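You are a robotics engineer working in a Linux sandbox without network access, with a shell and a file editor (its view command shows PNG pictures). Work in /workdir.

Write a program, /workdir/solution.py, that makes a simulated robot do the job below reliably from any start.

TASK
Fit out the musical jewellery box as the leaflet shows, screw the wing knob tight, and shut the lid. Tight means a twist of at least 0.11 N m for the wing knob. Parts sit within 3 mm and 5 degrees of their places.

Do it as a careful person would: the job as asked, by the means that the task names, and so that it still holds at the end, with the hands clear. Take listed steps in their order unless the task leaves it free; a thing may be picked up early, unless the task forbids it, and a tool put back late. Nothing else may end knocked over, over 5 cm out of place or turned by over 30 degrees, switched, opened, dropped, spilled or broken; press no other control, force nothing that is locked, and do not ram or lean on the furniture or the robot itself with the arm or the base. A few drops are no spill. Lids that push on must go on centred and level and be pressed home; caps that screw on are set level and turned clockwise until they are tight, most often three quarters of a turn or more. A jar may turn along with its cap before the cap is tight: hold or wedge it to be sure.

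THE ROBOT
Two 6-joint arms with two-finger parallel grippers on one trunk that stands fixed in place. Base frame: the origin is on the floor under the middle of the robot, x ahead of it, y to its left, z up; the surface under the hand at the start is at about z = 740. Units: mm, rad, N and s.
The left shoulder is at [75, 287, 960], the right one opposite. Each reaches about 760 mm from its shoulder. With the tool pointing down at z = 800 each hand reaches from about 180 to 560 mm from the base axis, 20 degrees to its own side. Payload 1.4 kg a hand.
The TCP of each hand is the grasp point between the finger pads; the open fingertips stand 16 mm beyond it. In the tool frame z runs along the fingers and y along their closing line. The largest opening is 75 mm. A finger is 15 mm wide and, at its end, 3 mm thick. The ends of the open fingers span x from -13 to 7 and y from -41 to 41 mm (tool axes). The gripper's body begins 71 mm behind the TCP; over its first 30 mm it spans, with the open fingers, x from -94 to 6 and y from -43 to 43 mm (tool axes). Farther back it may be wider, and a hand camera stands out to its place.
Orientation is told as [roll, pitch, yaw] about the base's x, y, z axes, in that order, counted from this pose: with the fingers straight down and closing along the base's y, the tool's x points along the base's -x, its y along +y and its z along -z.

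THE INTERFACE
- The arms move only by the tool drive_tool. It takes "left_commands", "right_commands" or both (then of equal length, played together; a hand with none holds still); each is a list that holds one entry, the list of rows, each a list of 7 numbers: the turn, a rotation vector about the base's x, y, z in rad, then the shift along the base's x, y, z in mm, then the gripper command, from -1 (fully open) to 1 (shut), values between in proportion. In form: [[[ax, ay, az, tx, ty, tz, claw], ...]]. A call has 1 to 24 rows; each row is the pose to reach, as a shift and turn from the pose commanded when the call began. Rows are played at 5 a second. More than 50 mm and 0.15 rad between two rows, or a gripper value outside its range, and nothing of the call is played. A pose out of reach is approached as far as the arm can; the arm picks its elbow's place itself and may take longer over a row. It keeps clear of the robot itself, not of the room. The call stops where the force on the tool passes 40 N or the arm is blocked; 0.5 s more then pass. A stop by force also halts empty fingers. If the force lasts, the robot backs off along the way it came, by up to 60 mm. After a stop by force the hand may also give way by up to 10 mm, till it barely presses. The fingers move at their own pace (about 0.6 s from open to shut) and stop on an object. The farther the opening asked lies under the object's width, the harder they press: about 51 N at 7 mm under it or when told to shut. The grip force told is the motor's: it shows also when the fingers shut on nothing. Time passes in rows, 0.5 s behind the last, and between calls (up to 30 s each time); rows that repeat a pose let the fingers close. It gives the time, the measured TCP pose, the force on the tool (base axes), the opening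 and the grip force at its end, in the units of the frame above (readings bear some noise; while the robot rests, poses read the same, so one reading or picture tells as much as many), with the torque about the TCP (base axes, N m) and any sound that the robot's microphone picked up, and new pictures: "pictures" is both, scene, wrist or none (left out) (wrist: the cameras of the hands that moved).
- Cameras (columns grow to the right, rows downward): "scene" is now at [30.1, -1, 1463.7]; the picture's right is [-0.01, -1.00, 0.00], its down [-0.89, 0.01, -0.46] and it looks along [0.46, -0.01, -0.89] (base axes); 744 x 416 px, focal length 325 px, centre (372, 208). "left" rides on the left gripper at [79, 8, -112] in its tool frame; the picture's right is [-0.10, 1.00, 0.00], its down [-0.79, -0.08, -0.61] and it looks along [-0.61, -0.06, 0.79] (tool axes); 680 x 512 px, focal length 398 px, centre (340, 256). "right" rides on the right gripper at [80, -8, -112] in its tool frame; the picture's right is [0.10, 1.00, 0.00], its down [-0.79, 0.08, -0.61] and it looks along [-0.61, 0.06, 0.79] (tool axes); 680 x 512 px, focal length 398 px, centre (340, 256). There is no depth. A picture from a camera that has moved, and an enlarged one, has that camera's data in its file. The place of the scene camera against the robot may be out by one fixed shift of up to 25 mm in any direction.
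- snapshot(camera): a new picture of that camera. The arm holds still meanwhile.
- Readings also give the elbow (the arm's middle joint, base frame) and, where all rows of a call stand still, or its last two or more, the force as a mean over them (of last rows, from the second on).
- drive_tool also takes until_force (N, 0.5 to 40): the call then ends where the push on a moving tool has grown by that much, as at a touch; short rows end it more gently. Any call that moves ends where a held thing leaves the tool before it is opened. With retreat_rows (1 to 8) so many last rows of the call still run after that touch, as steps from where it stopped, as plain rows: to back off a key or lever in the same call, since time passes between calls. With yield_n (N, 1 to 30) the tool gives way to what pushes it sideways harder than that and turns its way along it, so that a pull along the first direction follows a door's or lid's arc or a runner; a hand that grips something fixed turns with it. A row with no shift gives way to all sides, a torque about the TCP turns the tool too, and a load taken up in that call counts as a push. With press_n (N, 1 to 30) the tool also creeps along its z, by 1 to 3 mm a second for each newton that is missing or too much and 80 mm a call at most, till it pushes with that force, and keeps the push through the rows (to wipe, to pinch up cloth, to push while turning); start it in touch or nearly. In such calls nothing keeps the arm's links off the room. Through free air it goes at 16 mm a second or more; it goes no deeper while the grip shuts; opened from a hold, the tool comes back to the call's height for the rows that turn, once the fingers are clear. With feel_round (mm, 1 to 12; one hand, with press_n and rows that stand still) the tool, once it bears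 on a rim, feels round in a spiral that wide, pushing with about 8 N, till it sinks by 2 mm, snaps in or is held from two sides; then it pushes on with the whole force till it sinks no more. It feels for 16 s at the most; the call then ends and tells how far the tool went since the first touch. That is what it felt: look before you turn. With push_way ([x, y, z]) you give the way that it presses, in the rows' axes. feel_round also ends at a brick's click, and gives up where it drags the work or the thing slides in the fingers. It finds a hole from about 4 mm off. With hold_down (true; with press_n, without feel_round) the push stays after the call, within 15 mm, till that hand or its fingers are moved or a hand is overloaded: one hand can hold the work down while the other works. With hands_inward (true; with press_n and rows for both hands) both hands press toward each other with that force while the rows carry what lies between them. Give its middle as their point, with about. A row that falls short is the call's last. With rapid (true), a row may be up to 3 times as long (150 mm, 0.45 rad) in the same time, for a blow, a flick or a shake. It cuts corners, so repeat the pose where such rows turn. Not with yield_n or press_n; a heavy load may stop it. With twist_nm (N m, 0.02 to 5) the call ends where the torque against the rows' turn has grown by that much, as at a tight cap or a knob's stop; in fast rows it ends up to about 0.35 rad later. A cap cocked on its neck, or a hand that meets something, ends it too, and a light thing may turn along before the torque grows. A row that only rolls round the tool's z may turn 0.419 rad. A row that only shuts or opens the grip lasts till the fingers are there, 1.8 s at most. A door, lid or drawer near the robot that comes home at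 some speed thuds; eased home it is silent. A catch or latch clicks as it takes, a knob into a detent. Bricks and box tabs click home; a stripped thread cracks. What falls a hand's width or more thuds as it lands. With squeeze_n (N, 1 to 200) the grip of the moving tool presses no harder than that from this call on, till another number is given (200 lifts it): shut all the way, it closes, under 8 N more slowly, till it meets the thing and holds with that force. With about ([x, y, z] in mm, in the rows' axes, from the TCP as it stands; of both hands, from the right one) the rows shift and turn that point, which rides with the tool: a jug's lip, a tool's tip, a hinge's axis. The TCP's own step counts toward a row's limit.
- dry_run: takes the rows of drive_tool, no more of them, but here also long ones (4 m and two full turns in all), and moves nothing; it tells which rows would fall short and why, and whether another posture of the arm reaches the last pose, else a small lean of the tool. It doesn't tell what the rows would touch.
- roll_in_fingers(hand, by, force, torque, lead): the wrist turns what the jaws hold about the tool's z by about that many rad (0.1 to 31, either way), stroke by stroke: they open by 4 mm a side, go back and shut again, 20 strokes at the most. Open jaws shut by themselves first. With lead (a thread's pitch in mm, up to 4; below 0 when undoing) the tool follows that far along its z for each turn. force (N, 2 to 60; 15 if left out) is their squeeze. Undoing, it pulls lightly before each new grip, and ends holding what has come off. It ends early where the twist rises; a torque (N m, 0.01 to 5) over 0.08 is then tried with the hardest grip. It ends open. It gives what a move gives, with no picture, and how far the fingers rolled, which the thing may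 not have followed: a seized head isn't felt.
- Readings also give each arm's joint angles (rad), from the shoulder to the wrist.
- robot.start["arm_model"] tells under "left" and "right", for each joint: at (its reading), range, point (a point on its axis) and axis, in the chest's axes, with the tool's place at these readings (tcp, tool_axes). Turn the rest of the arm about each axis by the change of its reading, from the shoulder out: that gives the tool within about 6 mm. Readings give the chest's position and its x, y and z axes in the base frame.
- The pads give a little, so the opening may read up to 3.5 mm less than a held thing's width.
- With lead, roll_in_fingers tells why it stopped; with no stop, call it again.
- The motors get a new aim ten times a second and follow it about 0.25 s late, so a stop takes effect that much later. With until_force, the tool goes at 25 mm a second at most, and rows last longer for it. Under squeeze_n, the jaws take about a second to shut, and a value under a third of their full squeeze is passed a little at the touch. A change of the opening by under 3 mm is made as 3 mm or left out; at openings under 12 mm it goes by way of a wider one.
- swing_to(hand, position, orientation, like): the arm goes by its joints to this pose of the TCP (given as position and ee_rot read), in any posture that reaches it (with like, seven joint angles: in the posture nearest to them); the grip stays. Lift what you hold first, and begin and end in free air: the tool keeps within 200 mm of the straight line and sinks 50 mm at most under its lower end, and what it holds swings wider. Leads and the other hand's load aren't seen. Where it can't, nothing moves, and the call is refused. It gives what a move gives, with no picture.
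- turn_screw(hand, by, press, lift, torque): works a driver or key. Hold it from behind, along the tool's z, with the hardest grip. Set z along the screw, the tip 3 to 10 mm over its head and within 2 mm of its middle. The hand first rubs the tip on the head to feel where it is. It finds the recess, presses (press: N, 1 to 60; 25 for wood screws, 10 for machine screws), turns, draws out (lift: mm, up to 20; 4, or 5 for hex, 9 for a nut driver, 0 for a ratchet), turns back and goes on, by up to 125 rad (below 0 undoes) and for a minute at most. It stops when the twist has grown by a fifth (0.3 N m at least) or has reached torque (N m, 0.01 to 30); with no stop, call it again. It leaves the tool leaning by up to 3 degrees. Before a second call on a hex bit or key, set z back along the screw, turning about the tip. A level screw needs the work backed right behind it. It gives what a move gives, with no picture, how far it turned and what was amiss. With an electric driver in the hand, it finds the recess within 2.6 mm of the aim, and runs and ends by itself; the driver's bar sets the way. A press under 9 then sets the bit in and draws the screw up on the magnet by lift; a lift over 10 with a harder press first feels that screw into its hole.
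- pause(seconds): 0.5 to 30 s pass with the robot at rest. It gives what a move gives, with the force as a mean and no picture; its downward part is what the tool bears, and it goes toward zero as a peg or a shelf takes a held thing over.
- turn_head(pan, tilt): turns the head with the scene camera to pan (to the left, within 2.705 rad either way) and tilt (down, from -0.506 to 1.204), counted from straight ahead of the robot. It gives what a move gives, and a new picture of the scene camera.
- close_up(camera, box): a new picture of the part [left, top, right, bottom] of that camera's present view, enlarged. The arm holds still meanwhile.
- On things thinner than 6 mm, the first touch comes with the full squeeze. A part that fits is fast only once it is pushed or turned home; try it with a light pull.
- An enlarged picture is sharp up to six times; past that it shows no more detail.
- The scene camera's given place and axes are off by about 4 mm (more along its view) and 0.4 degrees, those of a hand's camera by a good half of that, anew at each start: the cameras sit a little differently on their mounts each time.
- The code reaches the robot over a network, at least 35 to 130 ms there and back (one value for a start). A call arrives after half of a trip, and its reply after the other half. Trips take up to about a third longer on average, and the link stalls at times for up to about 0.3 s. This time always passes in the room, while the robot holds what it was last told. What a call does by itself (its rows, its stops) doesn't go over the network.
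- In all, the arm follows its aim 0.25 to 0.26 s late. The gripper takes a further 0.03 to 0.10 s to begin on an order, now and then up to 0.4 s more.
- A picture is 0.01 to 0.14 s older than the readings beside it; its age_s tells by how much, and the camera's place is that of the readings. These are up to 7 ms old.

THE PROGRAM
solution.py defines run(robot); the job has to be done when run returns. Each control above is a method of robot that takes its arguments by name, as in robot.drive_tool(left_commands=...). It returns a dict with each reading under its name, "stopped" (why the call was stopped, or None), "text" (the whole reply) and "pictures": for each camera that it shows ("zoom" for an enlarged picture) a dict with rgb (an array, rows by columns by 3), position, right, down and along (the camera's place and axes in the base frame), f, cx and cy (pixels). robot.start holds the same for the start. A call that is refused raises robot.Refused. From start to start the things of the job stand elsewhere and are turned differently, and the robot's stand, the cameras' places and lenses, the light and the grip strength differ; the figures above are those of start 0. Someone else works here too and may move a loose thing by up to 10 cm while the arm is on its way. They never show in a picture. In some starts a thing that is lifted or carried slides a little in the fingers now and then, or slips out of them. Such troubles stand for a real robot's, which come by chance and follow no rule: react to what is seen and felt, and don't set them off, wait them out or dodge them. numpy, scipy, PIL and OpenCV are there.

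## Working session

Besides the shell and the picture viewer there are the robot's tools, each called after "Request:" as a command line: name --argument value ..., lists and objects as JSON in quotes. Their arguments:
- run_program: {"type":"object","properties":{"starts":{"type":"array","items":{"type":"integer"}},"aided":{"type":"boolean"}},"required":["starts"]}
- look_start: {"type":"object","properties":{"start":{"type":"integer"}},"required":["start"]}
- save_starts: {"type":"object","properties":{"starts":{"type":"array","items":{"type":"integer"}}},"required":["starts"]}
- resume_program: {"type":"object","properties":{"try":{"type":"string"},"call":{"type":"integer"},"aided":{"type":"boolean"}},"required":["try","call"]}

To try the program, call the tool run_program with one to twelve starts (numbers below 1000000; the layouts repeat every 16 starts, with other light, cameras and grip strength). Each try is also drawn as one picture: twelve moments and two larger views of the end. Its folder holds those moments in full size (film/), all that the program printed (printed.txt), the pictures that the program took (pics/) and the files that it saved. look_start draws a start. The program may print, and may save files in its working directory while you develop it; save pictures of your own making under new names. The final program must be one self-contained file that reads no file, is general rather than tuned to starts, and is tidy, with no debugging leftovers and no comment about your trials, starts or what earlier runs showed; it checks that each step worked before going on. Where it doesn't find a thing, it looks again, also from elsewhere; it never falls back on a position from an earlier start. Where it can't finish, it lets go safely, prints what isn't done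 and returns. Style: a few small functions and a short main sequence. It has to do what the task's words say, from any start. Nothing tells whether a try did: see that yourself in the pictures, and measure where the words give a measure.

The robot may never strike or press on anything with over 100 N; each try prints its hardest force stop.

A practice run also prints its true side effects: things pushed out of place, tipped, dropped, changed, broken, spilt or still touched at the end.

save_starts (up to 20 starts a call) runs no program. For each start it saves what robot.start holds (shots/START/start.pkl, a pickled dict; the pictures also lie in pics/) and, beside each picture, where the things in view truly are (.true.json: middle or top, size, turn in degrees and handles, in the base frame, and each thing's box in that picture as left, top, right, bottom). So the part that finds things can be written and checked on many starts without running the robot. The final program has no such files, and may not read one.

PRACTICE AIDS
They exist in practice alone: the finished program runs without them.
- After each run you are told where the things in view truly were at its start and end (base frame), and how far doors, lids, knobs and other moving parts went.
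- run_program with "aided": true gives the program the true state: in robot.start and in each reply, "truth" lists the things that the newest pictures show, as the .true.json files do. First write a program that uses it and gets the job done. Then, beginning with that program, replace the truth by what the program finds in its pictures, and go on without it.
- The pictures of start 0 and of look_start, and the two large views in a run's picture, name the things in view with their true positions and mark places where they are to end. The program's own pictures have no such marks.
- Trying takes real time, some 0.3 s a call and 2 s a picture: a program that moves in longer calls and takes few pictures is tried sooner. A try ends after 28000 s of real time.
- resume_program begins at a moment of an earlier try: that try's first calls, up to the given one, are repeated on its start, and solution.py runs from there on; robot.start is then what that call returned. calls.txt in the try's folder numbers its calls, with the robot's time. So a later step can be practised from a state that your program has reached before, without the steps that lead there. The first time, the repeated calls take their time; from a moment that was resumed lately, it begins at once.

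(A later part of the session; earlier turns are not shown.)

```bash
cd /workdir && cat src/j_moves.py
```

```text
# ---------------------------------------------------------------- choosing how to move a thing

@dataclass
class Hold:
    """A way for a hand to hold a thing at a place."""
    cost: float
    hand: Hand
    grasp: np.ndarray  # the tool's pose on the thing
    width: float
    place: np.ndarray = None
    gap: float = 0  # how far the fingers can open there
    rise: float = 0  # how far over the place the thing has to be let go
    askew: np.ndarray = None  # the tool's pose on the thing before that turns in between the closing fingers


def grasps(pinches, most=50):
    """The poses of the tool for these pinches, leaning by up to most degrees, each with the width between the pads."""
    return [(T @ move(z=-6 * abs(np.sin(lean))) @ turn('y', lean) @ turn('z', flip) @ move(z=-TIP), width)
            for (T, width), lean, flip in product(pinches, np.radians(range(-most, most + 1, 10)), (0, np.pi))]


def holds(bench, thing, place, choice, spares, margin, drop=0, skew=(0, 0)):
    """The ways to hold the thing at a place, or up to drop over it, with the fingers opened by one of the spares.

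    skew turns the tool about the vertical and raises one finger over the other, by these angles."""
    for hand, (grasp, width) in product(bench.hands, choice):
        T = place @ grasp @ move(z=TIP)
        T = raised(nudge(T, np.r_[0, 0, 0, skew[1] * np.cross(T[:3, 1], (0, 0, 1)) + (0, 0, skew[0])]),
                   (width / 2 + 4) * abs(skew[1])) @ move(z=-TIP)
        cost = effort(hand, T) if tilt(T) < 75 * DEG else np.inf
        if cost < np.inf:
            obstacles, itself = bench.obstacles(hand, thing), [(thing.kind.shape, place)]
            for rise, spare in product(np.arange(drop + 1), spares):
                gap = min(width + spare, 75)
                if (clearance(raised(T, rise), gap, obstacles) > margin and clearance(T, gap, itself) > 1
                        and clearance(raised(T, LIFT), gap, obstacles[:2]) > 3):
                    yield Hold(cost + (rise / 10) ** 2 + 4 / spare + 4 * norm(skew), hand, grasp, width, place, gap, rise,
                               inv(place) @ T)
                    break


def meeting(giver, taker):
    """The cost and the pose of a thing in the air that passes from one hold to the other."""
    if clearance(raised(taker.grasp, 2 * TABLE), taker.width + 16,
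                 [(gripper(round(giver.width + 10)), raised(giver.grasp, 2 * TABLE))]) < 3.5:
        return np.inf, None
    left, right = (hold.grasp[:3, 2] for hold in sorted((giver, taker), key=lambda hold: hold.hand.side))
    level = np.eye(4)
    level[:3, :3] = Rotation.align_vectors([(0, 0, -1), (0, 1, 0)], [left + right, right - left])[0].as_matrix()
    poses = [flat(340, 0, yaw, TABLE + 160) @ turn('y', pitch) @ turn('x', lean) @ level
             for yaw, pitch, lean in product((0, -0.4, 0.4), (0, -0.4), (0, -0.3, 0.3))]
    costs = [sum(effort(hold.hand, T @ hold.grasp, (0,)) for hold in (giver, taker)) / 8 for T in poses]
    return min(costs), poses[np.argmin(costs)]


def cheapest(picks, puts):
    """The cost of the best way from one of the picks to one of the puts, and that way: pick, meeting and put."""
    best = np.inf, None
    for pick, put in sorted(product(picks, puts), key=lambda pair: pair[0].cost + pair[1].cost):
        cost = pick.cost + put.cost
        if pick.hand is put.hand and pick.grasp is put.grasp and cost < best[0]:
            best = cost, (pick, None, put)
        elif pick.hand is not put.hand and cost + 8 < best[0] and -0.85 < pick.grasp[:3, 2] @ put.grasp[:3, 2] < 0.3:
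            awkward, T = meeting(pick, put)
            best = min(best, (cost + 8 + awkward, (pick, T, put)), key=lambda item: item[0])
    return best


def seatings(bench, thing, seat, choice):
    """The ways to hold a thing at its seat, from which it can be given its twist."""
    kind, puts = thing.kind, []
    for yaw in np.linspace(0, 2 * np.pi, 12 if kind.twist else 1 + kind.twofold, endpoint=False):
        for put in holds(bench, thing, bench.box.pose @ seat @ turn('z', yaw), choice, (7,), 0.5, kind.drop):
            twisted = [put.hand.solve(put.place @ turn('z', -kind.twist * share) @ put.grasp) for share in (0.5, 1)]
            if min(map(leeway, twisted)) > 0.04:
                puts.append(replace(put, cost=3 * put.cost))
    return sorted(puts, key=lambda put: put.cost)


def stopovers(bench, thing, choice, puts, limit):
    """The ways to set a thing down on the table, from where it gets to one of the puts at a cost under limit."""
    easy = [put for hand in bench.hands for put in islice((put for put in puts if put.hand is hand), 4)]
    for (x, y), yaw in product(bench.spots(thing, 5), np.radians(range(0, 360, 30))):
        onward = cheapest(holds(bench, thing, flat(x, y, yaw), [(put.grasp, put.width) for put in easy], (20,), 3), easy)[0]
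        for stop in holds(bench, thing, flat(x, y, yaw), choice if onward < limit else [], (16,), 2):
            yield replace(stop, cost=stop.cost / 2 + onward + 2)


def way_for(bench, thing, seat):
    """The next move that brings the thing to its seat: straight there, or to a handier spot on the table first."""
    kind, hand = thing.kind, bench.holding(thing)
    choice = grasps(kind.pinches)
    if hand:
        picks = [Hold(0, hand, inv(hand.held), hand.width)]
        choice.append((picks[0].grasp, hand.width))
    else:
        picks = list(holds(bench, thing, thing.pose, choice, (20, 13, 8), 3))
    if not picks:
        choice = grasps(kind.pinches, 70)
        picks = [pick for skew in product((0, -0.25, 0.25, -0.5, 0.5), (0, -0.25, 0.25))
                 for pick in holds(bench, thing, thing.pose, choice, (24, 14), 2, skew=skew)]
    puts = seatings(bench, thing, seat, choice)
    if not puts:
        raise OutOfReach(f'no hand reaches the seat of the {kind.name}')
    best = cheapest(picks, puts)
    if picks and kind.stands and best[0] > puts[0].cost + 5 + 2 * bool(hand):
        first = choice if kind.twist or thing.fallen else list({id(p.grasp): (p.grasp, p.width) for p in picks}.values())
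        best = min(best, cheapest(picks, list(stopovers(bench, thing, first, puts, best[0] - 3))), key=lambda item: item[0])
    note('way', kind.name, best[0], best[1] and [(h.hand.side, h.place is not None and round(tilt(h.place @ h.grasp) / DEG), h.width, h.gap, int(h.rise)) for h in best[1][::2]])
    if best[1] is None:
        raise Trouble(f'no hand can move the {kind.name}')
    return best[1]


# ---------------------------------------------------------------- moving things

def take(bench, thing, hold):
    """Picks a thing up."""
    hand = hold.hand
    hand.grip(hold.gap)
    bench.reach(hand, thing.pose @ hold.askew)
    for height, seen, reach in ((50, thing.holder or thing, 25), (10, thing, 5)):
        hand.glide(raised(thing.pose @ hold.askew, height))
        bench.sight(hand, seen, reach)
    T = thing.pose @ hold.askew
    hand.glide(T, 5)
    hand.settle(T, 1.2)
    hand.seize(thing, hold)
    thing.holder = None
    hand.glide(raised(hand.pose, 12), 4)
    hand.glide(raised(T, LIFT))
    hand.check_load(hand.look(), [np.zeros(6), between(hand.held, inv(hold.askew))])


def pass_over(bench, pick, meet, put):
    """Passes the load from one hand to the other."""
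    giver, taker, thing = pick.hand, put.hand, pick.hand.load
    bench.park(taker)
    bench.go(giver, meet @ inv(giver.held))
    giver.check_load(giver.look())
    pose = giver.pose @ giver.held
    shape = joined((giver.form, move()), (Shape(fingers(giver.gap + 1, FINGER[:3]), 50), inv(giver.held)), step=1.5)
    taker.grip(min(put.width + 16, 75))
    bench.go(taker, pose @ put.grasp @ move(z=-70))
    for back, reach in ((45, 15), (18, 4)):
        taker.glide(pose @ put.grasp @ move(z=-back), 6)
        view = taker.look()
        view.pose = taker.pose @ taker.mount
        T, support = locate(view, shape, pose, reach * np.array([0.6, 0.6, 0.6, 0.002, 0.002, 0.002]), reach)
        note('pass', support, between(pose, T))
        pose = T
        if support < 0.3:
            raise Trouble(f'the {thing.kind.name} is not to be seen in the {giver.side} hand')
    taker.glide(pose @ put.grasp, 3)
    taker.settle(pose @ put.grasp, 1)
    taker.seize(thing, put)
    giver.load = None
    giver.grip(min(pick.width + 12, 75))
    giver.glide(giver.pose @ move(z=-50), 6)
    bench.park(giver)
    taker.check_load(taker.look())


def let_go(hand, gap):
    """Opens the fingers and draws them up."""
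    hand.slacken()
    hand.load = None
    hand.grip(gap)
    hand.glide(raised(hand.pose, 10), 4)
    hand.glide(raised(hand.pose, 40))


def set_down(bench, hold):
    """Sets the load down on the table."""
    hand, thing = hold.hand, hold.hand.load
    bench.reach(hand, hold.place @ inv(hand.held))
    hand.check_load(hand.look())
    T = hold.place @ inv(hand.held)
    hand.glide(raised(T, 10))
    hand.glide(raised(T, -3), 3)
    thing.pose = hold.place
    let_go(hand, hold.gap)


def lower(hand, T, middle, size):
    """Lowers the tool to T; where its load catches on a rim, feels round about its middle till it sinks."""
    radii = [0.8, 1.3, 1.8, 2.4, 3.0, 3.6]
    while (above := hand.pose[2, 3] - T[2, 3]) > 1.6:
        hand.glide(raised(T, max(above - 6, -1.5)), 2)
        now = hand.pose[2, 3] - T[2, 3]
        note('lower', hand.reading('contact_force'), between(T, hand.pose))
        if now > max(above - 2.5, 1.6):
            if not radii:
                raise Trouble(f'the {hand.load.kind.name} does not go in')
            radius = radii.pop(0)
            ring = [nudge(middle, radius * np.array([np.cos(a), np.sin(a), 0, 0, 0, np.sin(1.5 * a) / size]))
                    for a in np.linspace(0, 4 * np.pi, 17)]
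            hand.follow([hand.solve(raised(M @ inv(middle) @ T, now)) for M in ring + [middle]], 2.5)
            note('ring', radius, hand.reading('contact_force'), between(T, hand.pose))


def start_thread(hand, seat):
    """Feels the knob onto its stud and turns it as far as the arm allows."""
    def aim(angle, radius=0.0, phase=0.0):
        return hand.solve(move(radius * np.cos(phase), radius * np.sin(phase), -1) @ seat @ turn('z', -angle) @ inv(hand.held))

    hand.glide(raised(seat @ inv(hand.held), -2), 1.5)
    hand.follow([aim(0, 2 * np.sin(phase / 8), phase) for phase in np.linspace(0, 8 * np.pi, 33)], 2.5)
    note('thread', hand.reading('contact_force'), between(seat, hand.pose @ hand.held))
    hand.follow(list(takewhile(lambda q: leeway(q) > 0.02, map(aim, np.radians(range(0, 181, 6))))), 3)
    note('thread', hand.reading('contact_force'), between(seat, hand.pose @ hand.held))


def bring_in(bench, hold):
    """Lowers the load into the box and lets it go there."""
    hand, thing, kind = hold.hand, hold.hand.load, hold.hand.load.kind
    seat = inv(bench.box.pose) @ hold.place

    def tool(height):
        return raised(bench.box.pose @ seat @ inv(hand.held), height)

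    bench.reach(hand, tool(0))
    for height, reach in ((kind.entry + 24, 15), (kind.entry + 9, 4)):
        hand.glide(tool(height))
        bench.sight(hand, bench.box, reach)
    hand.glide(tool(kind.entry + 4), 3)
    hand.settle(tool(kind.entry + 4), 0.6)
    note('over', 0, between(tool(kind.entry + 4), hand.pose))
    if kind.twist:
        start_thread(hand, bench.box.pose @ seat)
        seat = flat(*seat[:2, 3], heading(inv(bench.box.pose) @ hand.pose @ hand.held), seat[2, 3])
    else:
        lower(hand, tool(hold.rise), bench.box.pose @ seat, kind.shape.radius)
    thing.holder, thing.slot, thing.pose = bench.box, seat, bench.box.pose @ seat
    let_go(hand, hold.gap)


def fit(bench, kind, seat):
    """Brings a thing of this kind to its seat in the box."""
    thing = bench.fetchable(kind)
    for _ in range(9):
        pick, meet, put = way_for(bench, thing, seat)
        if not pick.hand.load:
            take(bench, thing, pick)
        elif meet is not None:
            pass_over(bench, pick, meet, put)
        elif put.place[2, 3] < TABLE + 2:
            set_down(bench, put)
        else:
            bring_in(bench, put)
            bench.inspect(put.hand, thing)
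            tell(bench, thing)
            return
    raise Trouble(f'the {kind.name} does not get to its seat')
```

```bash
cd /workdir && cat src/l_lid.py dev/link.py dev/ed.py dev/blob.py
```

```text
# ---------------------------------------------------------------- the lid

BALANCE = 73 * DEG  # the lid falls shut from below this angle and open from above it


def lid_at(angle):
    return HINGE @ turn('x', -angle)


def lifting(spot, lean, flip):
    """The track of fingers that hold the lid by a wall: their pose and their gap for each angle of the lid."""
    way = turn('x', lean) @ turn('z', np.pi / 2) if abs(spot[0]) > 100 else turn('y', lean)
    return lambda angle: (lid_at(angle) @ move(*spot, 10) @ way @ turn('z', flip) @ move(z=7 - TIP), 22)


def carrying(top, spot, swings, leans, flip):
    """The track of open fingers that carry an edge of the lid between them and at last slide out from under it."""
    def at(angle):
        swing = np.interp(angle, (0.2, top), swings[::-1])
        lean = np.interp(angle, (0.2, BALANCE, top), (45 * DEG, *leans[::-1]))
        gap = min(75, (33 + 22 * abs(np.sin(lean))) / np.cos(lean) + 12)
        bearing = np.clip(lean / (15 * DEG), -1, 1)
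        inset = 1 / max(np.sin(swing) / (112 - abs(spot[0])), np.cos(swing) / (134.45 + spot[1]))
        edge = (move(*spot, 16.5 * (1 - bearing)) @ turn('z', np.sign(spot[0]) * swing)
                @ move(y=-inset) @ turn('x', -np.pi / 2 - lean))
        overlap = min(22, (16 - spot[1]) * angle - 4)
        return lid_at(angle) @ edge @ move(0, -bearing * gap / 2, overlap - TIP) @ turn('z', flip), gap
    return at


def workable(bench, tracks, angles, wanted):
    """The handiest few of the hands' tracks that keep clear of everything at these angles of the lid."""
    def cost(hand, track):
        return max((0.1 / max(leeway(hand.solve(box @ track(angle)[0])), 1e-3)) ** 2 for angle in angles)

    def clear(hand, track):
        things = bench.obstacles(hand, bench.box)
        return all(clearance(box @ T, gap, things[:2]) > 5 and clearance(box @ T, gap, things + [(BOX, box)]) > 0.5
                   and clearance(box @ T, gap + 8, [(LID, box @ lid_at(angle))]) > 1
                   for angle in angles for T, gap in [track(angle)])

    box = bench.box.pose
    rated = sorted(((cost(hand, track) + extra, hand, track) for hand in bench.hands for extra, track in tracks),
                   key=lambda item: item[0])
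    return [item for side in bench.hands
            for item in islice((item for item in rated if item[1] is side and item[0] < 7 and clear(*item[1:])), wanted)]


def lift_tracks():
    walls = [*product((-108.5, 108.5), (-50, -80, -105)), *product((-88, -45, 0, 45, 88), [-131])]
    return [(40 / -spot[1], lifting(spot, lean, flip))
            for spot, lean, flip in product(walls, np.radians(range(-40, 51, 10)), (0, np.pi))]


def fork_tracks(top):
    edges = [((x * s, -y), swings) for s in BOTH
             for x, y, choice in ((96, 118.5, (0, 22, 45, 68, 90)), (96, 80, (55, 80, 105)), (35, 118.5, (0, 22, 45)))
             for swings in product(np.radians(choice), repeat=2)]
    return [(150 / norm(spot) + abs(swings[0] - swings[1]) / 3 - leans[0], carrying(top, spot, swings, leans, flip))
            for (spot, swings), leans, flip in product(edges, np.radians(((0, 0), (-22, 0), (-42, -10))), (0, np.pi))]


def lid_plan(bench):
    """How one hand raises the lid and the other takes it over: the angle for that, and each hand with its track."""
    box = bench.box.pose
    for top in np.radians((115, 130, 142)):
        lifts = workable(bench, lift_tracks(), np.linspace(np.pi, top, 3), 40)
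        forks = workable(bench, fork_tracks(top), np.linspace(top, 0.04, 5), 40) if lifts else []
        for (_, lifter, lift), (_, carrier, fork) in sorted(product(lifts, forks), key=lambda pair: pair[0][0] + pair[1][0]):
            if lifter is not carrier and all(
                    apart(lifter, box @ lift(top)[0] @ move(z=-back), carrier, box @ fork(top)[0] @ move(z=-out))
                    for back, out in ((0, 0), (0, 60), (50, 0))):
                return top, lifter, lift, carrier, fork
    raise OutOfReach('no hands can shut the lid')


def sight_lid(bench, hand, angles, reach):
    """Mends the hand's pose by a look at the box; gives the one of these angles at which the lid is seen, if any."""
    view, other, box = hand.look(), bench.other(hand), bench.box.pose
    view.pose = hand.pose @ hand.mount
    view.blockers = [(gripper(round(other.gap)), other.pose, 0), (CONTENTS, box, 0)]
    spread = reach * np.array([0.8, 0.8, 0.8, 0.002, 0.002, 0.002])
    T, support, angle = max(((*locate(view, joined((BOX, move()), (LID, lid_at(angle))), box, spread, reach), angle)
                             for angle in angles), key=lambda fit: fit[1])
    note('lid', support, angle / DEG, between(box, T))
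    if support > 0.4:
        hand.correct(box @ inv(T) @ hand.pose)
        return angle
    return None


def swing_lid(bench, hand, track, start, end, step=3 * DEG):
    angles = np.linspace(start, end, int(abs(end - start) / step) + 2)[1:]
    hand.follow([hand.solve(bench.box.pose @ track(angle)[0]) for angle in angles])


def pinch_lid(bench, hand, track):
    """Takes the open lid by a wall."""
    T, gap = track(np.pi)
    hand.grip(gap)
    bench.reach(hand, bench.box.pose @ T)
    for height, reach in ((55, 25), (26, 5)):
        hand.glide(raised(bench.box.pose @ T, height))
        bench.sight(hand, bench.box, reach)
    hand.glide(bench.box.pose @ T, 5)
    hand.settle(bench.box.pose @ T, 1.5)
    hand.slacken()
    hand.grip(4)
    note('lid grip', hand.gap, hand.reading('finger_force'))
    if not 5.5 < hand.gap < 10:
        raise Trouble('the fingers missed the lid')


def fork_lid(bench, hand, track, top):
    """Puts open fingers round the edge of the lid that the other hand holds up."""
    box, T = bench.box.pose, bench.box.pose @ track(top)[0]
    hand.grip(75)
    hand.follow(route(hand, T @ move(z=-60), bench.obstacles(hand, bench.box) + [
        (BOX, box), (LID, box @ lid_at(top)), (gripper(10), bench.other(hand).pose)]))
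    hand.glide(T @ move(z=-45), 6)
    angle = sight_lid(bench, hand, top + np.radians((-3, 0, 3, 6)), 18)
    if angle is None:
        raise Trouble('the raised lid is not to be seen')
    hand.glide(box @ track(angle + 1.5 * DEG)[0], 5)
    hand.grip(track(top)[1])


def lower_lid(bench, hand, track, top):
    for start, end in pairwise([top, *(angle for angle in np.radians((105, 88, 60, 40, 18)) if angle < top)]):
        hand.grip(max(track(start)[1], track(end)[1]))
        swing_lid(bench, hand, track, start, end)
        if end < 45 * DEG or end > 90 * DEG:
            sight_lid(bench, hand, end + np.radians((-4, -2, 0, 2, 4)), 8)
        tell(bench, None)
    swing_lid(bench, hand, track, end, 10 * DEG, 2 * DEG)
    hand.settle(bench.box.pose @ track(10 * DEG)[0], 1.2)
    swing_lid(bench, hand, track, 10 * DEG, 0, 0.6 * DEG)
    hand.glide(hand.pose @ move(z=-30), 6)


def shut(bench):
    """One hand raises the lid, and the other takes it over and lets it down."""
    if bench.box.pose is None:
        bench.survey()
    top, lifter, lift, carrier, fork = lid_plan(bench)
    note('lid plan', top / DEG, lifter.side)
    pinch_lid(bench, lifter, lift)
    try:
        swing_lid(bench, lifter, lift, np.pi, top)
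        fork_lid(bench, carrier, fork, top)
    except Trouble:
        back_off(carrier)
        swing_lid(bench, lifter, lift, top, np.pi)
        raise
    tell(bench, None)
    lifter.slacken()
    lifter.grip(24)
    lifter.glide(lifter.pose @ move(z=-50), 6)
    bench.park(lifter)
    lower_lid(bench, carrier, fork, top)
    angle = sight_lid(bench, carrier, np.radians((0, 1.5, 3, 6, 180)), 6)
    tell(bench, None)
    carrier.glide(raised(carrier.pose, 60))
    if angle is None or angle > 2 * DEG:
        raise Trouble('the lid is not shut')
    bench.box.kind = replace(JEWEL_BOX, shape=SHUT_BOX)


# ---------------------------------------------------------------- shifting the box

def draw_nearer(bench):
    """Slides the box toward the robot by its lid, as far as there is room."""
    box = bench.box.pose
    way = min((s * box[:3, k] for k in (0, 1) for s in BOTH), key=lambda axis: axis[0])
    others = np.vstack([apply(t.pose, t.kind.shape.points) for t in bench.standing(bench.box)
                        if t.kind.colour and t.holder is not bench.box])
    shifts = list(takewhile(lambda M: OPEN_BOX.distance(apply(inv(M @ box), others)) > 5
                            and apply(M @ box, OPEN_BOX.corners)[:, 0].min() > 280,
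                            (move(*way * distance) for distance in range(15, 51, 5))))
    choice = [item for item in workable(bench, lift_tracks(), [np.pi], 6)
              if shifts and effort(item[1], shifts[-1] @ box @ item[2](np.pi)[0]) < np.inf]
    if not choice:
        raise Trouble('the box cannot be drawn nearer')
    _, hand, track = min(choice, key=lambda item: item[0])
    pinch_lid(bench, hand, track)
    bench.home = bench.box.pose if bench.home is None else bench.home
    hand.glide(shifts[-1] @ hand.pose, 4)
    bench.place(bench.box, shifts[-1] @ bench.box.pose)
    let_go(hand, 20)
    bench.sight(hand, bench.box, 15)


def push_back(bench):
    """Pushes the shut box back to where it stood, if it was drawn nearer."""
    if bench.box.pose is None:
        bench.survey()
    while bench.home is not None and norm(away := apply(inv(bench.box.pose), bench.home[:3, 3])) > 30:
        quarter = round(np.arctan2(away[1], away[0]) * 2 / np.pi)
        face, stretch = turn('z', quarter * np.pi / 2) @ move((-112, -67)[quarter % 2], 0, 16), abs(away).max()

        def tool(along, lean, flip):
            return bench.box.pose @ face @ move(along) @ turn('y', -lean) @ turn('z', flip) @ DOWN @ move(z=-TIP)

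        hand, *stance = min(product(bench.hands, np.radians((25, 35, 45)), (0, np.pi)), key=lambda way: sum(
            effort(way[0], T) + 100 * (clearance(T, 60, bench.obstacles(way[0], bench.box)) < 8)
            for T in (tool(-25, *way[1:]), tool(stretch, *way[1:]))))
        hand.grip(60)
        bench.reach(hand, tool(-25, *stance))
        bench.sight(hand, bench.box, 15)
        hand.glide(tool(-25, *stance))
        hand.glide(tool(stretch - 10, *stance), 5)
        bench.place(bench.box, bench.box.pose @ face @ move(stretch - 7) @ inv(face))
        hand.glide(tool(-25, *stance))
        hand.glide(raised(hand.pose, LIFT))
        bench.sight(hand, bench.box, 20)


import pickle, time, sys
np.set_printoptions(suppress=True,linewidth=200,precision=2)
LOG=[]; TAG=[None]; NOTES=open('notes.txt','w'); STATE=[None]; TRUTH={}
def dd(d): return np.r_[d[:3],d[3:]/DEG].round(1)
def note(*a):
    f=lambda x: ' '.join('%.1f'%v for v in dd(x)).join('[]') if isinstance(x,np.ndarray) and x.shape==(6,) else '%.2f'%x if isinstance(x,float) else str(x)
    print('%d %.0fs'%(len(LOG),STATE[0]['time'] if STATE[0] else 0),*map(f,a),file=NOTES,flush=True)
_call=Link.call
def _logged(s,name,**kw):
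    try: r=_call(s,name,**kw)
    except Trouble as t: note('REFUSED',t); raise
    STATE[0]=s.state
    if r.get('sound'): note('SOUND',r['sound'])
    if r.get('stopped'): note('STOPPED',r['stopped'])
    LOG.append(dict(name=name,kw=kw,r={k:v for k,v in r.items() if k!='pictures'})); return r
Link.call=_logged
FITS=[]
_locate=locate
def locate(view,shape,T,spread,reach,*a,**k):
    out=_locate(view,shape,T,spread,reach,*a,**k)
    img=view.rgb.copy(); img[~view.mask]=img[~view.mask]//2+60
    _,_,uv,nm=outline(view,shape,out[0])
    if len(uv):
        off,w=match_edges(view,uv,nm,2)
        for p,o,ww in zip(uv,off,w): cv2.circle(img,tuple(np.round(p*16).astype(int).tolist()),14,(0,255,0) if ww>0.2 and abs(o)<1 else (255,0,255),-1,cv2.LINE_AA,4)
    cv2.imwrite('fit%03d_%d.jpg'%(len(LOG),len(FITS)),img[...,::-1])
    FITS.append(dict(n=len(LOG),rgb=cv2.imencode('.png',view.rgb)[1],f=view.f,centre=view.centre,pose=view.pose,mask=np.packbits(view.mask),solids=shape.solids,T=T,spread=spread,reach=reach,out=out,blockers=[(b.solids,M,m) for b,M,m in view.blockers]))
    return out
def save(): pickle.dump(LOG,open('log.pkl','wb')); pickle.dump(FITS,open('fits.pkl','wb'))
def truth(r,name):
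    t=r.get('truth',[]); t=t['things'] if isinstance(t,dict) else t
    return [x for x in t if x['name']==name]

CK={}; BASE=[0]
def checkpoint(b,tag):
    CK[tag]=dict(n=len(LOG)+BASE[0],rise=b.rise,ground=b.ground,home=b.home,things=[dict(pose=t.pose,slot=t.slot,fallen=t.fallen,holder=t.holder and b.things.index(t.holder)) for t in b.things],
        hands=[{**{k:v for k,v in vars(h).items() if k not in('link','load','form')},'load':h.load and b.things.index(h.load),'form':h.form and (h.form.solids,h.form.step,h.form.crease)} for h in b.hands])
    note('CHECKPOINT',tag,CK[tag]['n']); pickle.dump(CK,open('ck.pkl','wb'))
def restore(robot,blob):
    import base64,zlib
    cks=pickle.loads(zlib.decompress(base64.b64decode(blob))); b=Bench.__new__(Bench); b.link=Link(robot); b.things=kit(); b.box=b.things[0]; c=cks
    b.rise,b.ground,b.home,BASE[0]=c['rise'],c['ground'],c['home'],c['n']; b.hands=[]
    for t,d in zip(b.things,c['things']): vars(t).update(d); t.holder=None if d['holder'] is None else b.things[d['holder']]
    for d in c['hands']:
        h=Hand.__new__(Hand); vars(h).update(d); h.link=b.link; h.load=None if d['load'] is None else b.things[d['load']]; h.form=d['form'] and Shape(*d['form']); b.hands.append(h)
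    return b
NM={'box':'jewellery box','rack':'divider rack','rest':'parts rest','movement':'music movement','cover':'movement cover','pillow':'watch pillow'}
def tell(b,thing):
    if 'truth' not in b.link.robot.start: return
    hand=min(b.hands,key=lambda h:abs(h.pose[1,3]))
    r=b.link.call('snapshot',camera=hand.side); bx=truth(r,'jewellery box')
    if thing is None:
        note('TRUTH lid',[t.get('now') for t in truth(r,'jewellery box glass lid')],[(t['centre'],t['yaw']) for t in bx]); return
    for t in truth(r,NM.get(thing.kind.name,thing.kind.name)):
        if bx:
            B=flat(*bx[0]['centre'][:2],bx[0]['yaw']*DEG); p=apply(inv(B),t['centre'])
            if norm(p[:2]-thing.slot[:2,3])<15: note('TRUTH',t['name'],p.round(1),round((t['yaw']-bx[0]['yaw']+45)%90-45),{k:v for k,v in t.items() if k not in('name','size','box','centre','yaw')})
def run(robot,first=0,last=99):
    b=restore(robot,BLOB) if 'BLOB' in globals() else Bench(robot); todo=list(enumerate(steps()))[FIRST if 'BLOB' in globals() else first:last]
    try:
        while todo:
            checkpoint(b,str(todo[0][0])); note('STEP',todo[0][1][0])
            if not attempt(b,todo[0][1][1]): break
            todo.pop(0); save()
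        attempt(b,stand_clear); print('left:',[t[1][0] for t in todo])
    finally: save()
def sub(f,a,b):
    f='/workdir/src/'+f if '/' not in f else f
    s=open(f).read(); assert s.count(a)==1,(f,s.count(a),a); open(f,'w').write(s.replace(a,b))
def redo(f,name,new):
    """replaces a def/class (top level or method) by new text"""
    import re
    f='/workdir/src/'+f; L=open(f).read().split('\n'); idx=[i for i,l in enumerate(L) if re.match(r'\s*(def|class) %s\b'%name,l)]
    i=min(idx,key=lambda i:len(L[i])-len(L[i].lstrip())); ind=len(L[i])-len(L[i].lstrip()); j=i+1
    while j<len(L) and (not L[j].strip() or len(L[j])-len(L[j].lstrip())>ind): j+=1
    while not L[j-1].strip(): j-=1
    L[i:j]=new.strip('\n').split('\n') if new.strip() else []
    open(f,'w').write('\n'.join(L))
import sys,pickle,zlib,base64
c=pickle.load(open(f'/workdir/runs/{sys.argv[1]}/ck.pkl','rb'))[sys.argv[2]]
open('/workdir/dev/_blob.py','w').write('FIRST=%s\n'%sys.argv[2]+'BLOB=%r\n'%base64.b64encode(zlib.compress(pickle.dumps(c))).decode()); print('call',c['n'])
```

```bash
cd /workdir && cat dev/env.py dev/fake.py dev/p.py dev/l.py dev/jl.py dev/tr.py dev/rf.py dev/fg.py dev/sv.py; ls runs | tail -30
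```

```text
import glob
for f in sorted(glob.glob('/workdir/src/*.py'))+['/workdir/dev/tools.py']: exec(compile(open(f).read(),f,'exec'))
exec(open('/workdir/dev/env.py').read())
from types import SimpleNamespace as NS
def fake(s):
    b=Bench(NS(start=pickle.load(open('/workdir/shots/0/start.pkl','rb')))); poses,b.ground=pickle.load(open(f'/workdir/dev/surveyed{s}.pkl','rb'))
    for t,p in zip(b.things,poses): t.pose=p
    if s==8: b.things[-1].pose=flat(202,126,12*DEG)@WING_KNOB.rests[0]@move(z=-13)
    return b
exec(open('/workdir/dev/fake.py').read())
for s in map(int,sys.argv[1:]):
    b=fake(s); out=[]; t0=time.time()
    for kind,seat in SEATS:
        th=[t for t in b.things if t.kind is kind and t.holder is not b.box and t.pose is not None]
        if not th: continue
        th=min(th,key=lambda t:norm((t.pose-b.box.pose)[:2,3])); o=kind.name.split()[-1][:3]
        for k in range(3):
            try: pick,meet,put=way_for(b,th,seat)
            except Trouble as t: o+=' FAIL(%s)'%type(t).__name__[:3]; break
            f=lambda h:'%s%d'%(h.hand.side[0].upper(),round(tilt(h.place@h.grasp)/DEG))
            o+=' '+f(pick)+('>'+f(put) if meet is not None else '')+('' if put.place[2,3]>742 else '~')+('*' if pick.gap<min(75,pick.width+13) else '')
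            th.pose=put.place
            if put.place[2,3]>742: o+='^%d'%put.rise if put.rise else ''; break
        th.slot=seat; th.holder=b.box; th.pose=b.box.pose@seat; out.append(o)
    print(s,'|'.join(out),'%.0fs'%(time.time()-t0),flush=True)
exec(open('/workdir/dev/fake.py').read())
for s in map(int,sys.argv[1:]):
    b=fake(s); t0=time.time()
    for kind,seat in SEATS:
        th=[t for t in b.things if t.kind is kind and t.holder is not b.box][0]; th.slot=seat; th.holder=b.box; th.pose=b.box.pose@seat
    try:
        top,A,la,B,fk=lid_plan(b); cv=lambda f:{k:(np.degrees(c.cell_contents).round().tolist() if k in('leans','swings','flip') else c.cell_contents) for k,c in zip(f.__code__.co_freevars,f.__closure__) if k not in('way','top')}
        print(s,round(top/DEG),A.side,*cv(la).values(),round(tilt(la(np.pi)[0])/DEG),round(tilt(la(top)[0])/DEG),'%.2f'%min(leeway(A.solve(b.box.pose@la(a)[0])) for a in np.linspace(np.pi,top,20)),'|',B.side,*cv(fk).values(),'%.2f'%min(leeway(B.solve(b.box.pose@fk(a)[0])) for a in np.linspace(top,0.03,30)),'%.0fs'%(time.time()-t0),flush=True)
    except Trouble as t: print(s,t,flush=True)
exec(open('/workdir/dev/env.py').read())
np.set_printoptions(suppress=True,precision=1,linewidth=220)
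def jlog(run):
    L=pickle.load(open(f'/workdir/runs/{run}/log.pkl','rb')); s=int(run.split('start')[1])
    import json
    out={h:[] for h in SIDE}
    # the first aim: from the first reply of a still hand or the start file
    st=pickle.load(open(f'/workdir/shots/{s}/start.pkl','rb'))
    aim={h:toolpose(st,h) for h in SIDE}; q0={h:joints(h,aim[h]) for h in SIDE}
    for n,c in enumerate(L):
        r=c['r']
        if 'left_position' not in r: continue
        for h in SIDE:
            rows=c['kw'].get(h+'_commands'); q=joints(h,toolpose(r,h))
            if c['name']=='swing_to' and c['kw']['hand']==h: aim[h]=toolpose(prev,h)
            if rows:
                A=[nudge(aim[h],np.r_[w[3:6],w[:3]]) for w in rows[0]]; qa=np.array([joints(h,T) for T in A]); before=joints(h,aim[h]); aim[h]=A[-1]
                out[h].append(dict(n=n+1,qa=qa,before=before,q0=q0[h],q=q,F=np.array(r[h+'_contact_force']),gap=r[h+'_finger_gap'],stopped=r['stopped'],t=r['time'],rep=np.array(r[h+'_joint angles'])))
                if r['stopped']: aim[h]=toolpose(r,h)
            q0[h]=q
        prev=r
    return out
if __name__=='__main__' and len(sys.argv)>3:
    J=jlog(sys.argv[1])
    for h in J:
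        for e in J[h]:
            if int(sys.argv[2])<=e['n']<=int(sys.argv[3]): print(h[0],e['n'],len(e['qa']),'daim',(e['qa'][-1]-e['before'])*1e3,'dq',(e['q']-e['q0'])*1e3,'tens',(e['qa'][-1]-e['q'])*1e3,e['F'])
exec(open('/workdir/dev/env.py').read())
np.set_printoptions(suppress=True,precision=2,linewidth=200)
run,a,b,h=sys.argv[1],int(sys.argv[2]),int(sys.argv[3]),sys.argv[4]
L=pickle.load(open(f'/workdir/runs/{run}/log.pkl','rb'))
for n in range(a,b+1):
    c=L[n-1]; r=c['r']
    if 'left_position' in r:
        T=toolpose(r,h); print(n,len(c['kw'].get(h+'_commands',[[]])[0]),apply(T,(0,0,TIP)).round(1),'roll %.0f'%(heading(T)/DEG),'gap',r[h+'_finger_gap'],'gf',r[h+'_finger_force'],r[h+'_contact_force'],r[h+'_torque'],r.get('sound') or '',(r['stopped'] or '')[:60])
exec(open('/workdir/dev/env.py').read())
np.set_printoptions(suppress=True,precision=1,linewidth=200)
def dd(d): return np.r_[d[:3],d[3:]/DEG].round(1)
def fits(run): return pickle.load(open(f'/workdir/runs/{run}/fits.pkl','rb'))
def view_of(f):
    rgb=cv2.imdecode(f['rgb'],1); v=View(dict(rgb=rgb,f=f['f'],cx=f['centre'][0]+.5,cy=f['centre'][1]+.5,position=(0,0,0),right=(1,0,0),down=(0,1,0),along=(0,0,1)))
    v.pose=f['pose']; v.mask=np.unpackbits(f['mask'])[:v.mask.size].reshape(v.mask.shape)>0; v.blockers=[(Shape(s,50),M,m) for s,M,m in f['blockers']]
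    return v
def isa(solids,shape): return len(solids)==len(shape.solids) and np.allclose(solids[0].shape,shape.solids[0].shape) and np.allclose(solids[0],shape.solids[0])
import sys,glob
sys.path.insert(0,'/workdir')
from util import *
run=sys.argv[1]; fs=sorted(glob.glob(f'/workdir/runs/{run}/fit*.jpg'),key=lambda f:int(f.split('_')[-1][:-4]))
w=int(sys.argv[2]); sel=[f for f in fs if any(int(f.split('/fit')[-1][:3])==int(a) for a in sys.argv[3:])] if len(sys.argv)>3 else fs
ims=[]
for f in sel:
    i=Image.open(f).resize((w,w*512//680),Image.LANCZOS); ImageDraw.Draw(i).text((3,3),f.split('/')[-1],fill=(255,255,0)); ims.append(i)
grid(ims,min(len(ims),1400//w),'/tmp/a.png')
exec(open('/workdir/dev/env.py').read())
import json
def tiles(run,k=0):
    fs=sorted(glob.glob(f'/workdir/runs/{run}/pics/*zoom*.png')); G=[]; last=-9
    for f in fs:
        n=int(os.path.basename(f)[:3])
        if n!=last+1: G.append([])
        last=n; j=json.load(open(f[:-4]+'.json')); j['rgb']=np.array(Image.open(f).convert('RGB')); G[-1].append(View(j))
    return G[k]
def planned(run,k=0):
    V=tiles(run); P=scene_plan(V,0); T=sightings(P,hues(P)['walnut'],JEWEL_BOX,OPEN_BOX,JEWEL_BOX.rests,20)[0][1]; return scene_plan(tiles(run,k),740-T[2,3])
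019_start7
020_start1
020_start7
021_start0
021_start1
022_start1
023_start1
024_start1
025_start6
026_start0
026_start4
026_start6
026_start8
027_start0
027_start4
028_start0
028_start4
029_start0
029_start1
029_start12
029_start13
029_start14
029_start15
029_start2
029_start3
030_start1
030_start2
030_start7
030_start9
031_start9
```

View /workdir/runs/030_start1/film.png

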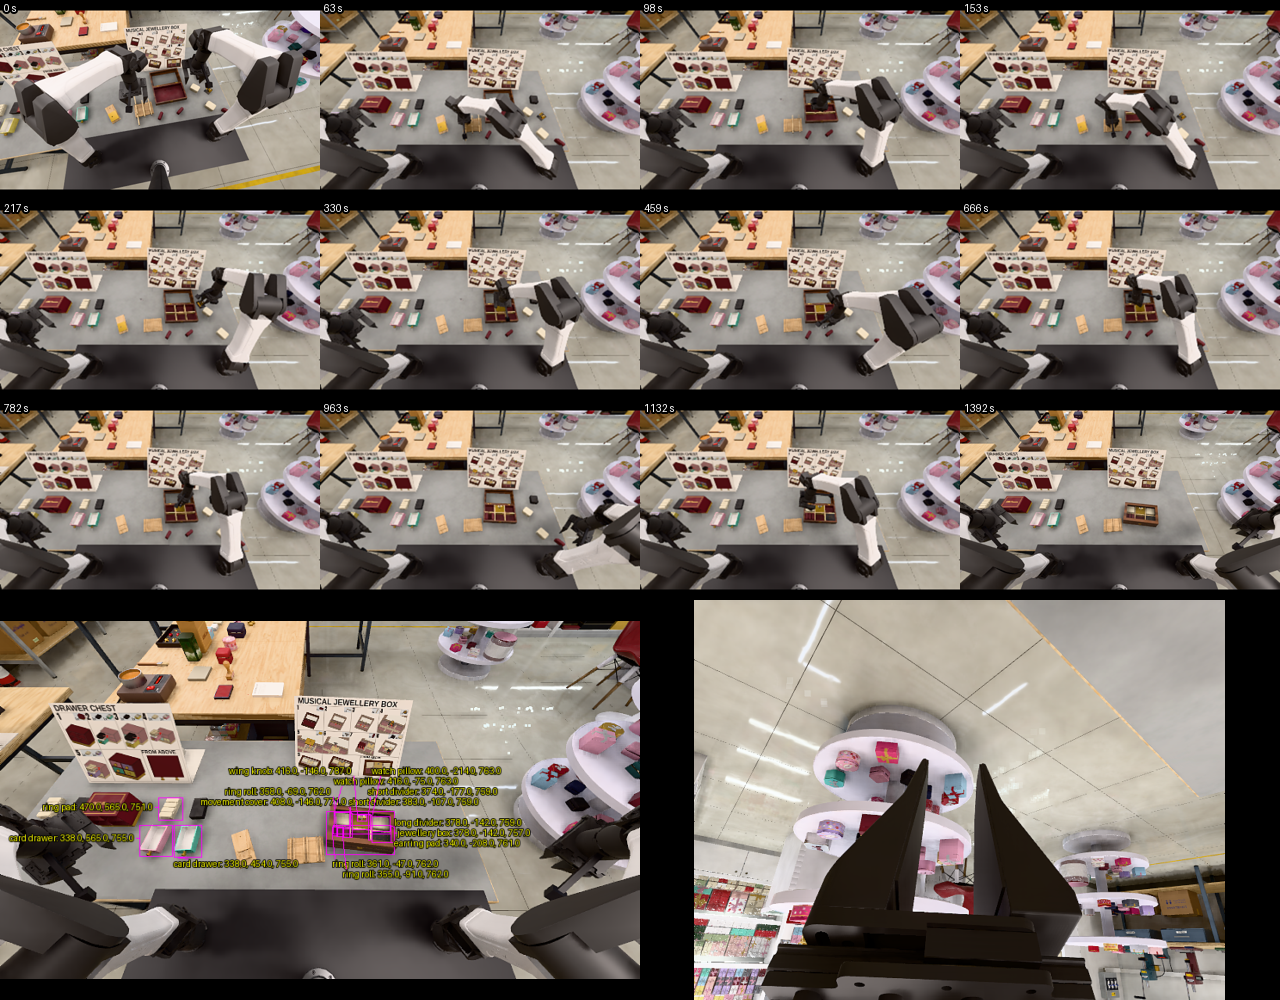

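```bash
cd /workdir && head -70 runs/030_start2/notes.txt | cut -c1-170; python3 dev/jl.py 030_start2 40 56
```

```text
0 0s CHECKPOINT 0 0
0 0s STEP fit the long divider
13 13s survey []
18 32s learn left 0.67 [-6.0 -9.3 -1.4 1.4 -0.3 -2.6]
25 48s learn right 0.71 [-5.5 5.8 4.7 2.7 -1.2 -0.0]
25 48s way long divider 3.70 [('left', 20, 5.1, 25.1, 0), ('left', 20, 5.1, 12.1, 0)]
31 64s sight rack 0.64 [-0.6 1.3 -3.1 0.3 0.6 -0.1]
33 66s sight long divider 0.62 [-1.5 -0.2 0.9 -0.0 -0.2 -0.0]
38 71s seize 3.90 5.10
41 75s held 0.56 [-0.3 -0.2 -0.1 0.2 -0.1 -0.1]
41 75s way long divider 3.17 [('left', False, 5.1, 0, 0), ('left', 20, 5.1, 12.1, 0)]
44 80s held 0.61 [0.3 0.2 -0.4 -0.6 0.1 0.2]
44 80s sight box 0.69 [-1.7 -1.8 2.9 -0.5 -0.4 0.2]
46 83s held 0.66 [0.2 0.0 -0.3 -0.0 0.1 0.0]
46 83s sight box 0.69 [-1.2 -1.6 -0.0 -0.1 0.1 -0.1]
52 90s over 0 [-0.5 1.0 -0.5 0.2 0.1 0.1]
53 91s lower [1.1, 1.5, 4.0] [-0.4 0.6 27.9 0.1 0.0 0.1]
54 96s ring 0.80 [3.1, -1.8, 0.3] [-0.3 2.3 23.6 0.7 -0.0 -0.1]
55 97s lower [0.6, 0.6, 2.2] [-0.1 1.1 18.9 0.3 0.0 0.0]
56 99s lower [0.5, 1.0, 0.8] [-0.1 1.3 16.6 0.3 -0.1 0.1]
57 103s ring 1.30 [1.5, -0.3, 1.3] [-0.4 2.3 12.5 0.6 -0.1 -0.0]
58 105s lower [-0.1, 1.0, 3.2] [0.2 1.7 11.4 0.3 -0.1 0.1]
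59 109s ring 1.80 [0.3, -0.2, 0.0] [-0.5 2.3 5.8 0.6 -0.1 -0.2]
60 111s lower [-0.2, 0.5, 1.6] [0.7 1.3 4.6 0.2 -0.3 0.3]
61 115s ring 2.40 [3.5, -1.3, 2.4] [-0.5 1.8 1.8 0.6 -0.0 -0.1]
62 116s lower [-0.1, 0.8, 4.1] [-0.0 2.0 1.0 0.5 -0.0 0.0]
67 121s sight box 0.67 [1.8 1.1 1.3 -0.1 -0.2 0.2]
67 121s inspect long divider 0.71 [-0.2 0.8 0.1 -0.0 -0.7 -0.4]
68 121s TRUTH long divider [-1. -1. 19.] 0 {'tilt': 0, 'foot_top_z': [746.0, 772.0]}
68 121s CHECKPOINT 1 68
68 121s STEP fit the short divider
68 121s way short divider 3.93 [('left', 20, 5.1, 25.1, 0), ('left', 20, 5.1, 12.1, 0)]
72 129s sight rack 0.60 [-0.1 0.1 -4.2 0.4 0.5 0.1]
74 131s sight short divider 0.75 [-1.2 0.2 0.0 0.1 -0.2 -0.2]
79 136s seize 3.90 5.10
82 140s held 0.57 [-0.3 -0.2 0.5 -0.1 -0.0 -0.0]
82 140s way short divider 3.41 [('left', False, 5.1, 0, 0), ('left', 20, 5.1, 12.1, 0)]
85 145s held 0.69 [0.5 -0.0 -0.8 -0.3 0.1 0.2]
85 145s sight box 0.62 [-1.9 -0.6 3.8 -0.3 -0.1 -0.1]
87 148s held 0.69 [-0.6 -0.0 0.7 -0.0 -0.2 -0.1]
87 148s sight box 0.63 [-0.4 -0.7 -0.2 -0.1 -0.0 0.2]
93 155s over 0 [-1.3 0.1 -0.4 0.2 0.2 -0.1]
94 156s lower [-0.4, 0.0, 1.4] [1.9 -0.5 27.2 -0.3 -0.2 0.0]
95 161s ring 0.80 [1.4, -0.5, -0.6] [-0.3 0.3 23.0 0.2 -0.0 0.0]
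96 162s lower [0.8, 0.9, 1.9] [0.3 0.7 20.4 0.2 -0.1 0.1]
97 164s lower [0.5, -0.5, 1.8] [0.7 0.3 19.0 0.0 -0.3 0.1]
98 168s ring 1.30 [0.3, 1.0, -1.1] [-0.4 0.2 14.5 0.1 -0.2 0.1]
99 170s lower [-2.1, 3.1, 1.5] [0.2 0.7 10.5 -0.1 -0.3 -0.0]
100 172s lower [-4.5, 5.7, 1.0] [0.3 0.2 8.0 -0.1 -0.2 0.1]
101 176s ring 1.80 [2.7, -4.6, 1.5] [-0.4 0.6 0.9 0.2 -0.2 -0.2]
106 181s sight box 0.62 [2.0 -0.0 1.5 0.1 -0.1 -0.2]
106 181s inspect short divider 0.60 [0.2 1.1 1.4 1.0 -0.7 -0.1]
107 181s TRUTH short divider [35.  -1.2 19. ] 0 {'tilt': 0, 'foot_top_z': [746.0, 772.0]}
107 181s CHECKPOINT 2 107
107 181s STEP fit the short divider
107 181s way short divider 2.58 [('left', 10, 5.1, 25.1, 0), ('left', 10, 5.1, 12.1, 0)]
111 188s sight rack 0.61 [-1.9 1.6 -5.8 0.5 0.8 -0.3]
113 190s sight short divider 0.69 [-1.3 -0.4 0.4 0.0 -0.2 -0.1]
117 194s seize 3.90 5.10
120 198s held 0.56 [-0.8 -0.1 0.9 -0.0 -0.4 0.0]
120 198s way short divider 2.28 [('left', False, 5.1, 0, 0), ('left', 10, 5.1, 12.1, 0)]
123 202s held 0.68 [0.3 0.0 -0.5 -0.4 -0.0 -0.0]
123 202s sight box 0.68 [-3.4 0.6 3.4 -0.5 0.0 -0.3]
125 205s held 0.72 [-0.1 0.2 0.2 -0.4 -0.0 -0.0]
125 205s sight box 0.67 [1.2 1.2 0.8 -0.2 0.0 0.2]
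131 212s over 0 [-2.4 1.4 -1.6 0.3 0.4 -0.0]
132 213s lower [-2.3, 2.3, 1.7] [-0.6 -0.1 25.3 -0.0 -0.1 0.0]
133 215s lower [-1.5, 0.2, 1.9] [0.3 -0.8 21.7 -0.0 -0.2 -0.0]
134 216s lower [0.5, -0.3, 2.0] [0.2 -0.6 17.9 -0.1 -0.4 -0.0]
135 218s lower [-0.9, 0.1, 1.2] [0.1 -0.7 14.7 -0.2 -0.1 0.0]
l 40 8 daim [   3.4 -126.9  -89.4  218.1    3.5    6.5] dq [   0.8 -123.9  -92.1  222.9   -0.     3.7] tens [  3.  -23.1 -17.4  10.8   3.1   2.3] [ 0.3  0.5 -3. ]
l 42 16 daim [  432.6   579.7  -892.9   402.4  -433.1 -1299.6] dq [  429.9   535.1  -892.9   403.4  -417.3 -1281.5] tens [  5.7  21.5 -17.3   9.8 -12.7 -15.7] [-4.8  4.6 -0.2]
l 43 4 daim [ -5.4  18.7  78.6 -90.5   8.    4.3] dq [ -1.8  23.1  37.6 -58.8   0.8  -6. ] tens [  2.1  17.1  23.7 -22.   -5.5  -5.4] [ 0.  -0.8  0.8]
l 45 3 daim [  6.8   4.6  43.3 -55.1 -16.9  26.6] dq [  3.4   3.5  51.5 -60.1 -11.5  13.1] tens [  5.6  18.2  15.5 -16.9 -10.9   8. ] [-1.5  1.2  1.1]
l 47 4 daim [ -0.1   7.8   7.3 -16.1  -0.9 -13.7] dq [ 0.5  8.7  2.8 -7.4 -3.7 -2.4] tens [  4.9  17.4  20.  -25.7  -8.1  -3.2] [-1.6  1.3  0.5]
l 48 1 daim [ 1.9  2.4  3.6 -9.8  4.   1.6] dq [ -0.3  -1.4  12.7 -20.7   0.3   2. ] tens [  7.2  21.1  10.9 -14.7  -4.3  -3.7] [0.4 0.8 1.4]
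l 49 1 daim [  2.2   3.3 -26.6  27.7   2.1   1.8] dq [ 0.8  2.3 -4.1  3.5  1.2 -1.6] tens [  8.6  22.1 -11.6   9.4  -3.3  -0.3] [-3.8  4.8 -0.4]
l 50 1 daim [ 1.6  1.7 -4.3  3.8 -4.5  0.1] dq [ 1.6  1.3 -2.1  5.3 -1.3  1.4] tens [  8.6  22.5 -13.8   7.9  -6.5  -1.5] [-3.5  4.3  1.2]
l 51 1 daim [ -4.3 -11.3  -2.8 -16.1   3.3   0.8] dq [ 0.  -1.5  2.1 -2.1  1.4  0.4] tens [  4.3  12.8 -18.7  -6.1  -4.6  -1.1] [-4.2  2.6 -0.2]
l 52 1 daim [-2.1  1.8 -4.3 14.4 -3.2  0.6] dq [ 0.  -0.1 -0.2  0.3  0.   0. ] tens [  2.1  14.7 -22.8   8.   -7.9  -0.6] [-2.3  2.4 -0.4]
l 53 5 daim [ -1.8  10.9  39.6 -39.2   3.3  -3.7] dq [ 0.   1.9  3.2 -7.1 -1.  -0.5] tens [  0.3  23.7  13.7 -24.1  -3.6  -3.9] [1.1 1.5 4. ]
l 54 19 daim [  2.9 -21.6   6.6  19.8   6.3   9.2] dq [ 0.3  8.6  0.  -0.4  7.5 -4.7] tens [ 2.9 -6.6 20.2 -4.  -4.7 10. ] [ 3.1 -1.8  0.3]
l 55 5 daim [ -3.1  30.    7.  -36.6 -14.7  -1.5] dq [ -0.    6.7   8.  -19.3  -4.    3.1] tens [ -0.2  16.7  19.2 -21.3 -15.5   5.4] [0.6 0.6 2.2]
l 56 5 daim [ -0.    7.1   6.5 -13.6   4.9  -4.6] dq [ -0.1   0.6   8.8 -11.5   0.6   0.4] tens [ -0.1  23.3  16.9 -23.4 -11.1   0.4] [0.5 1.  0.8]
```

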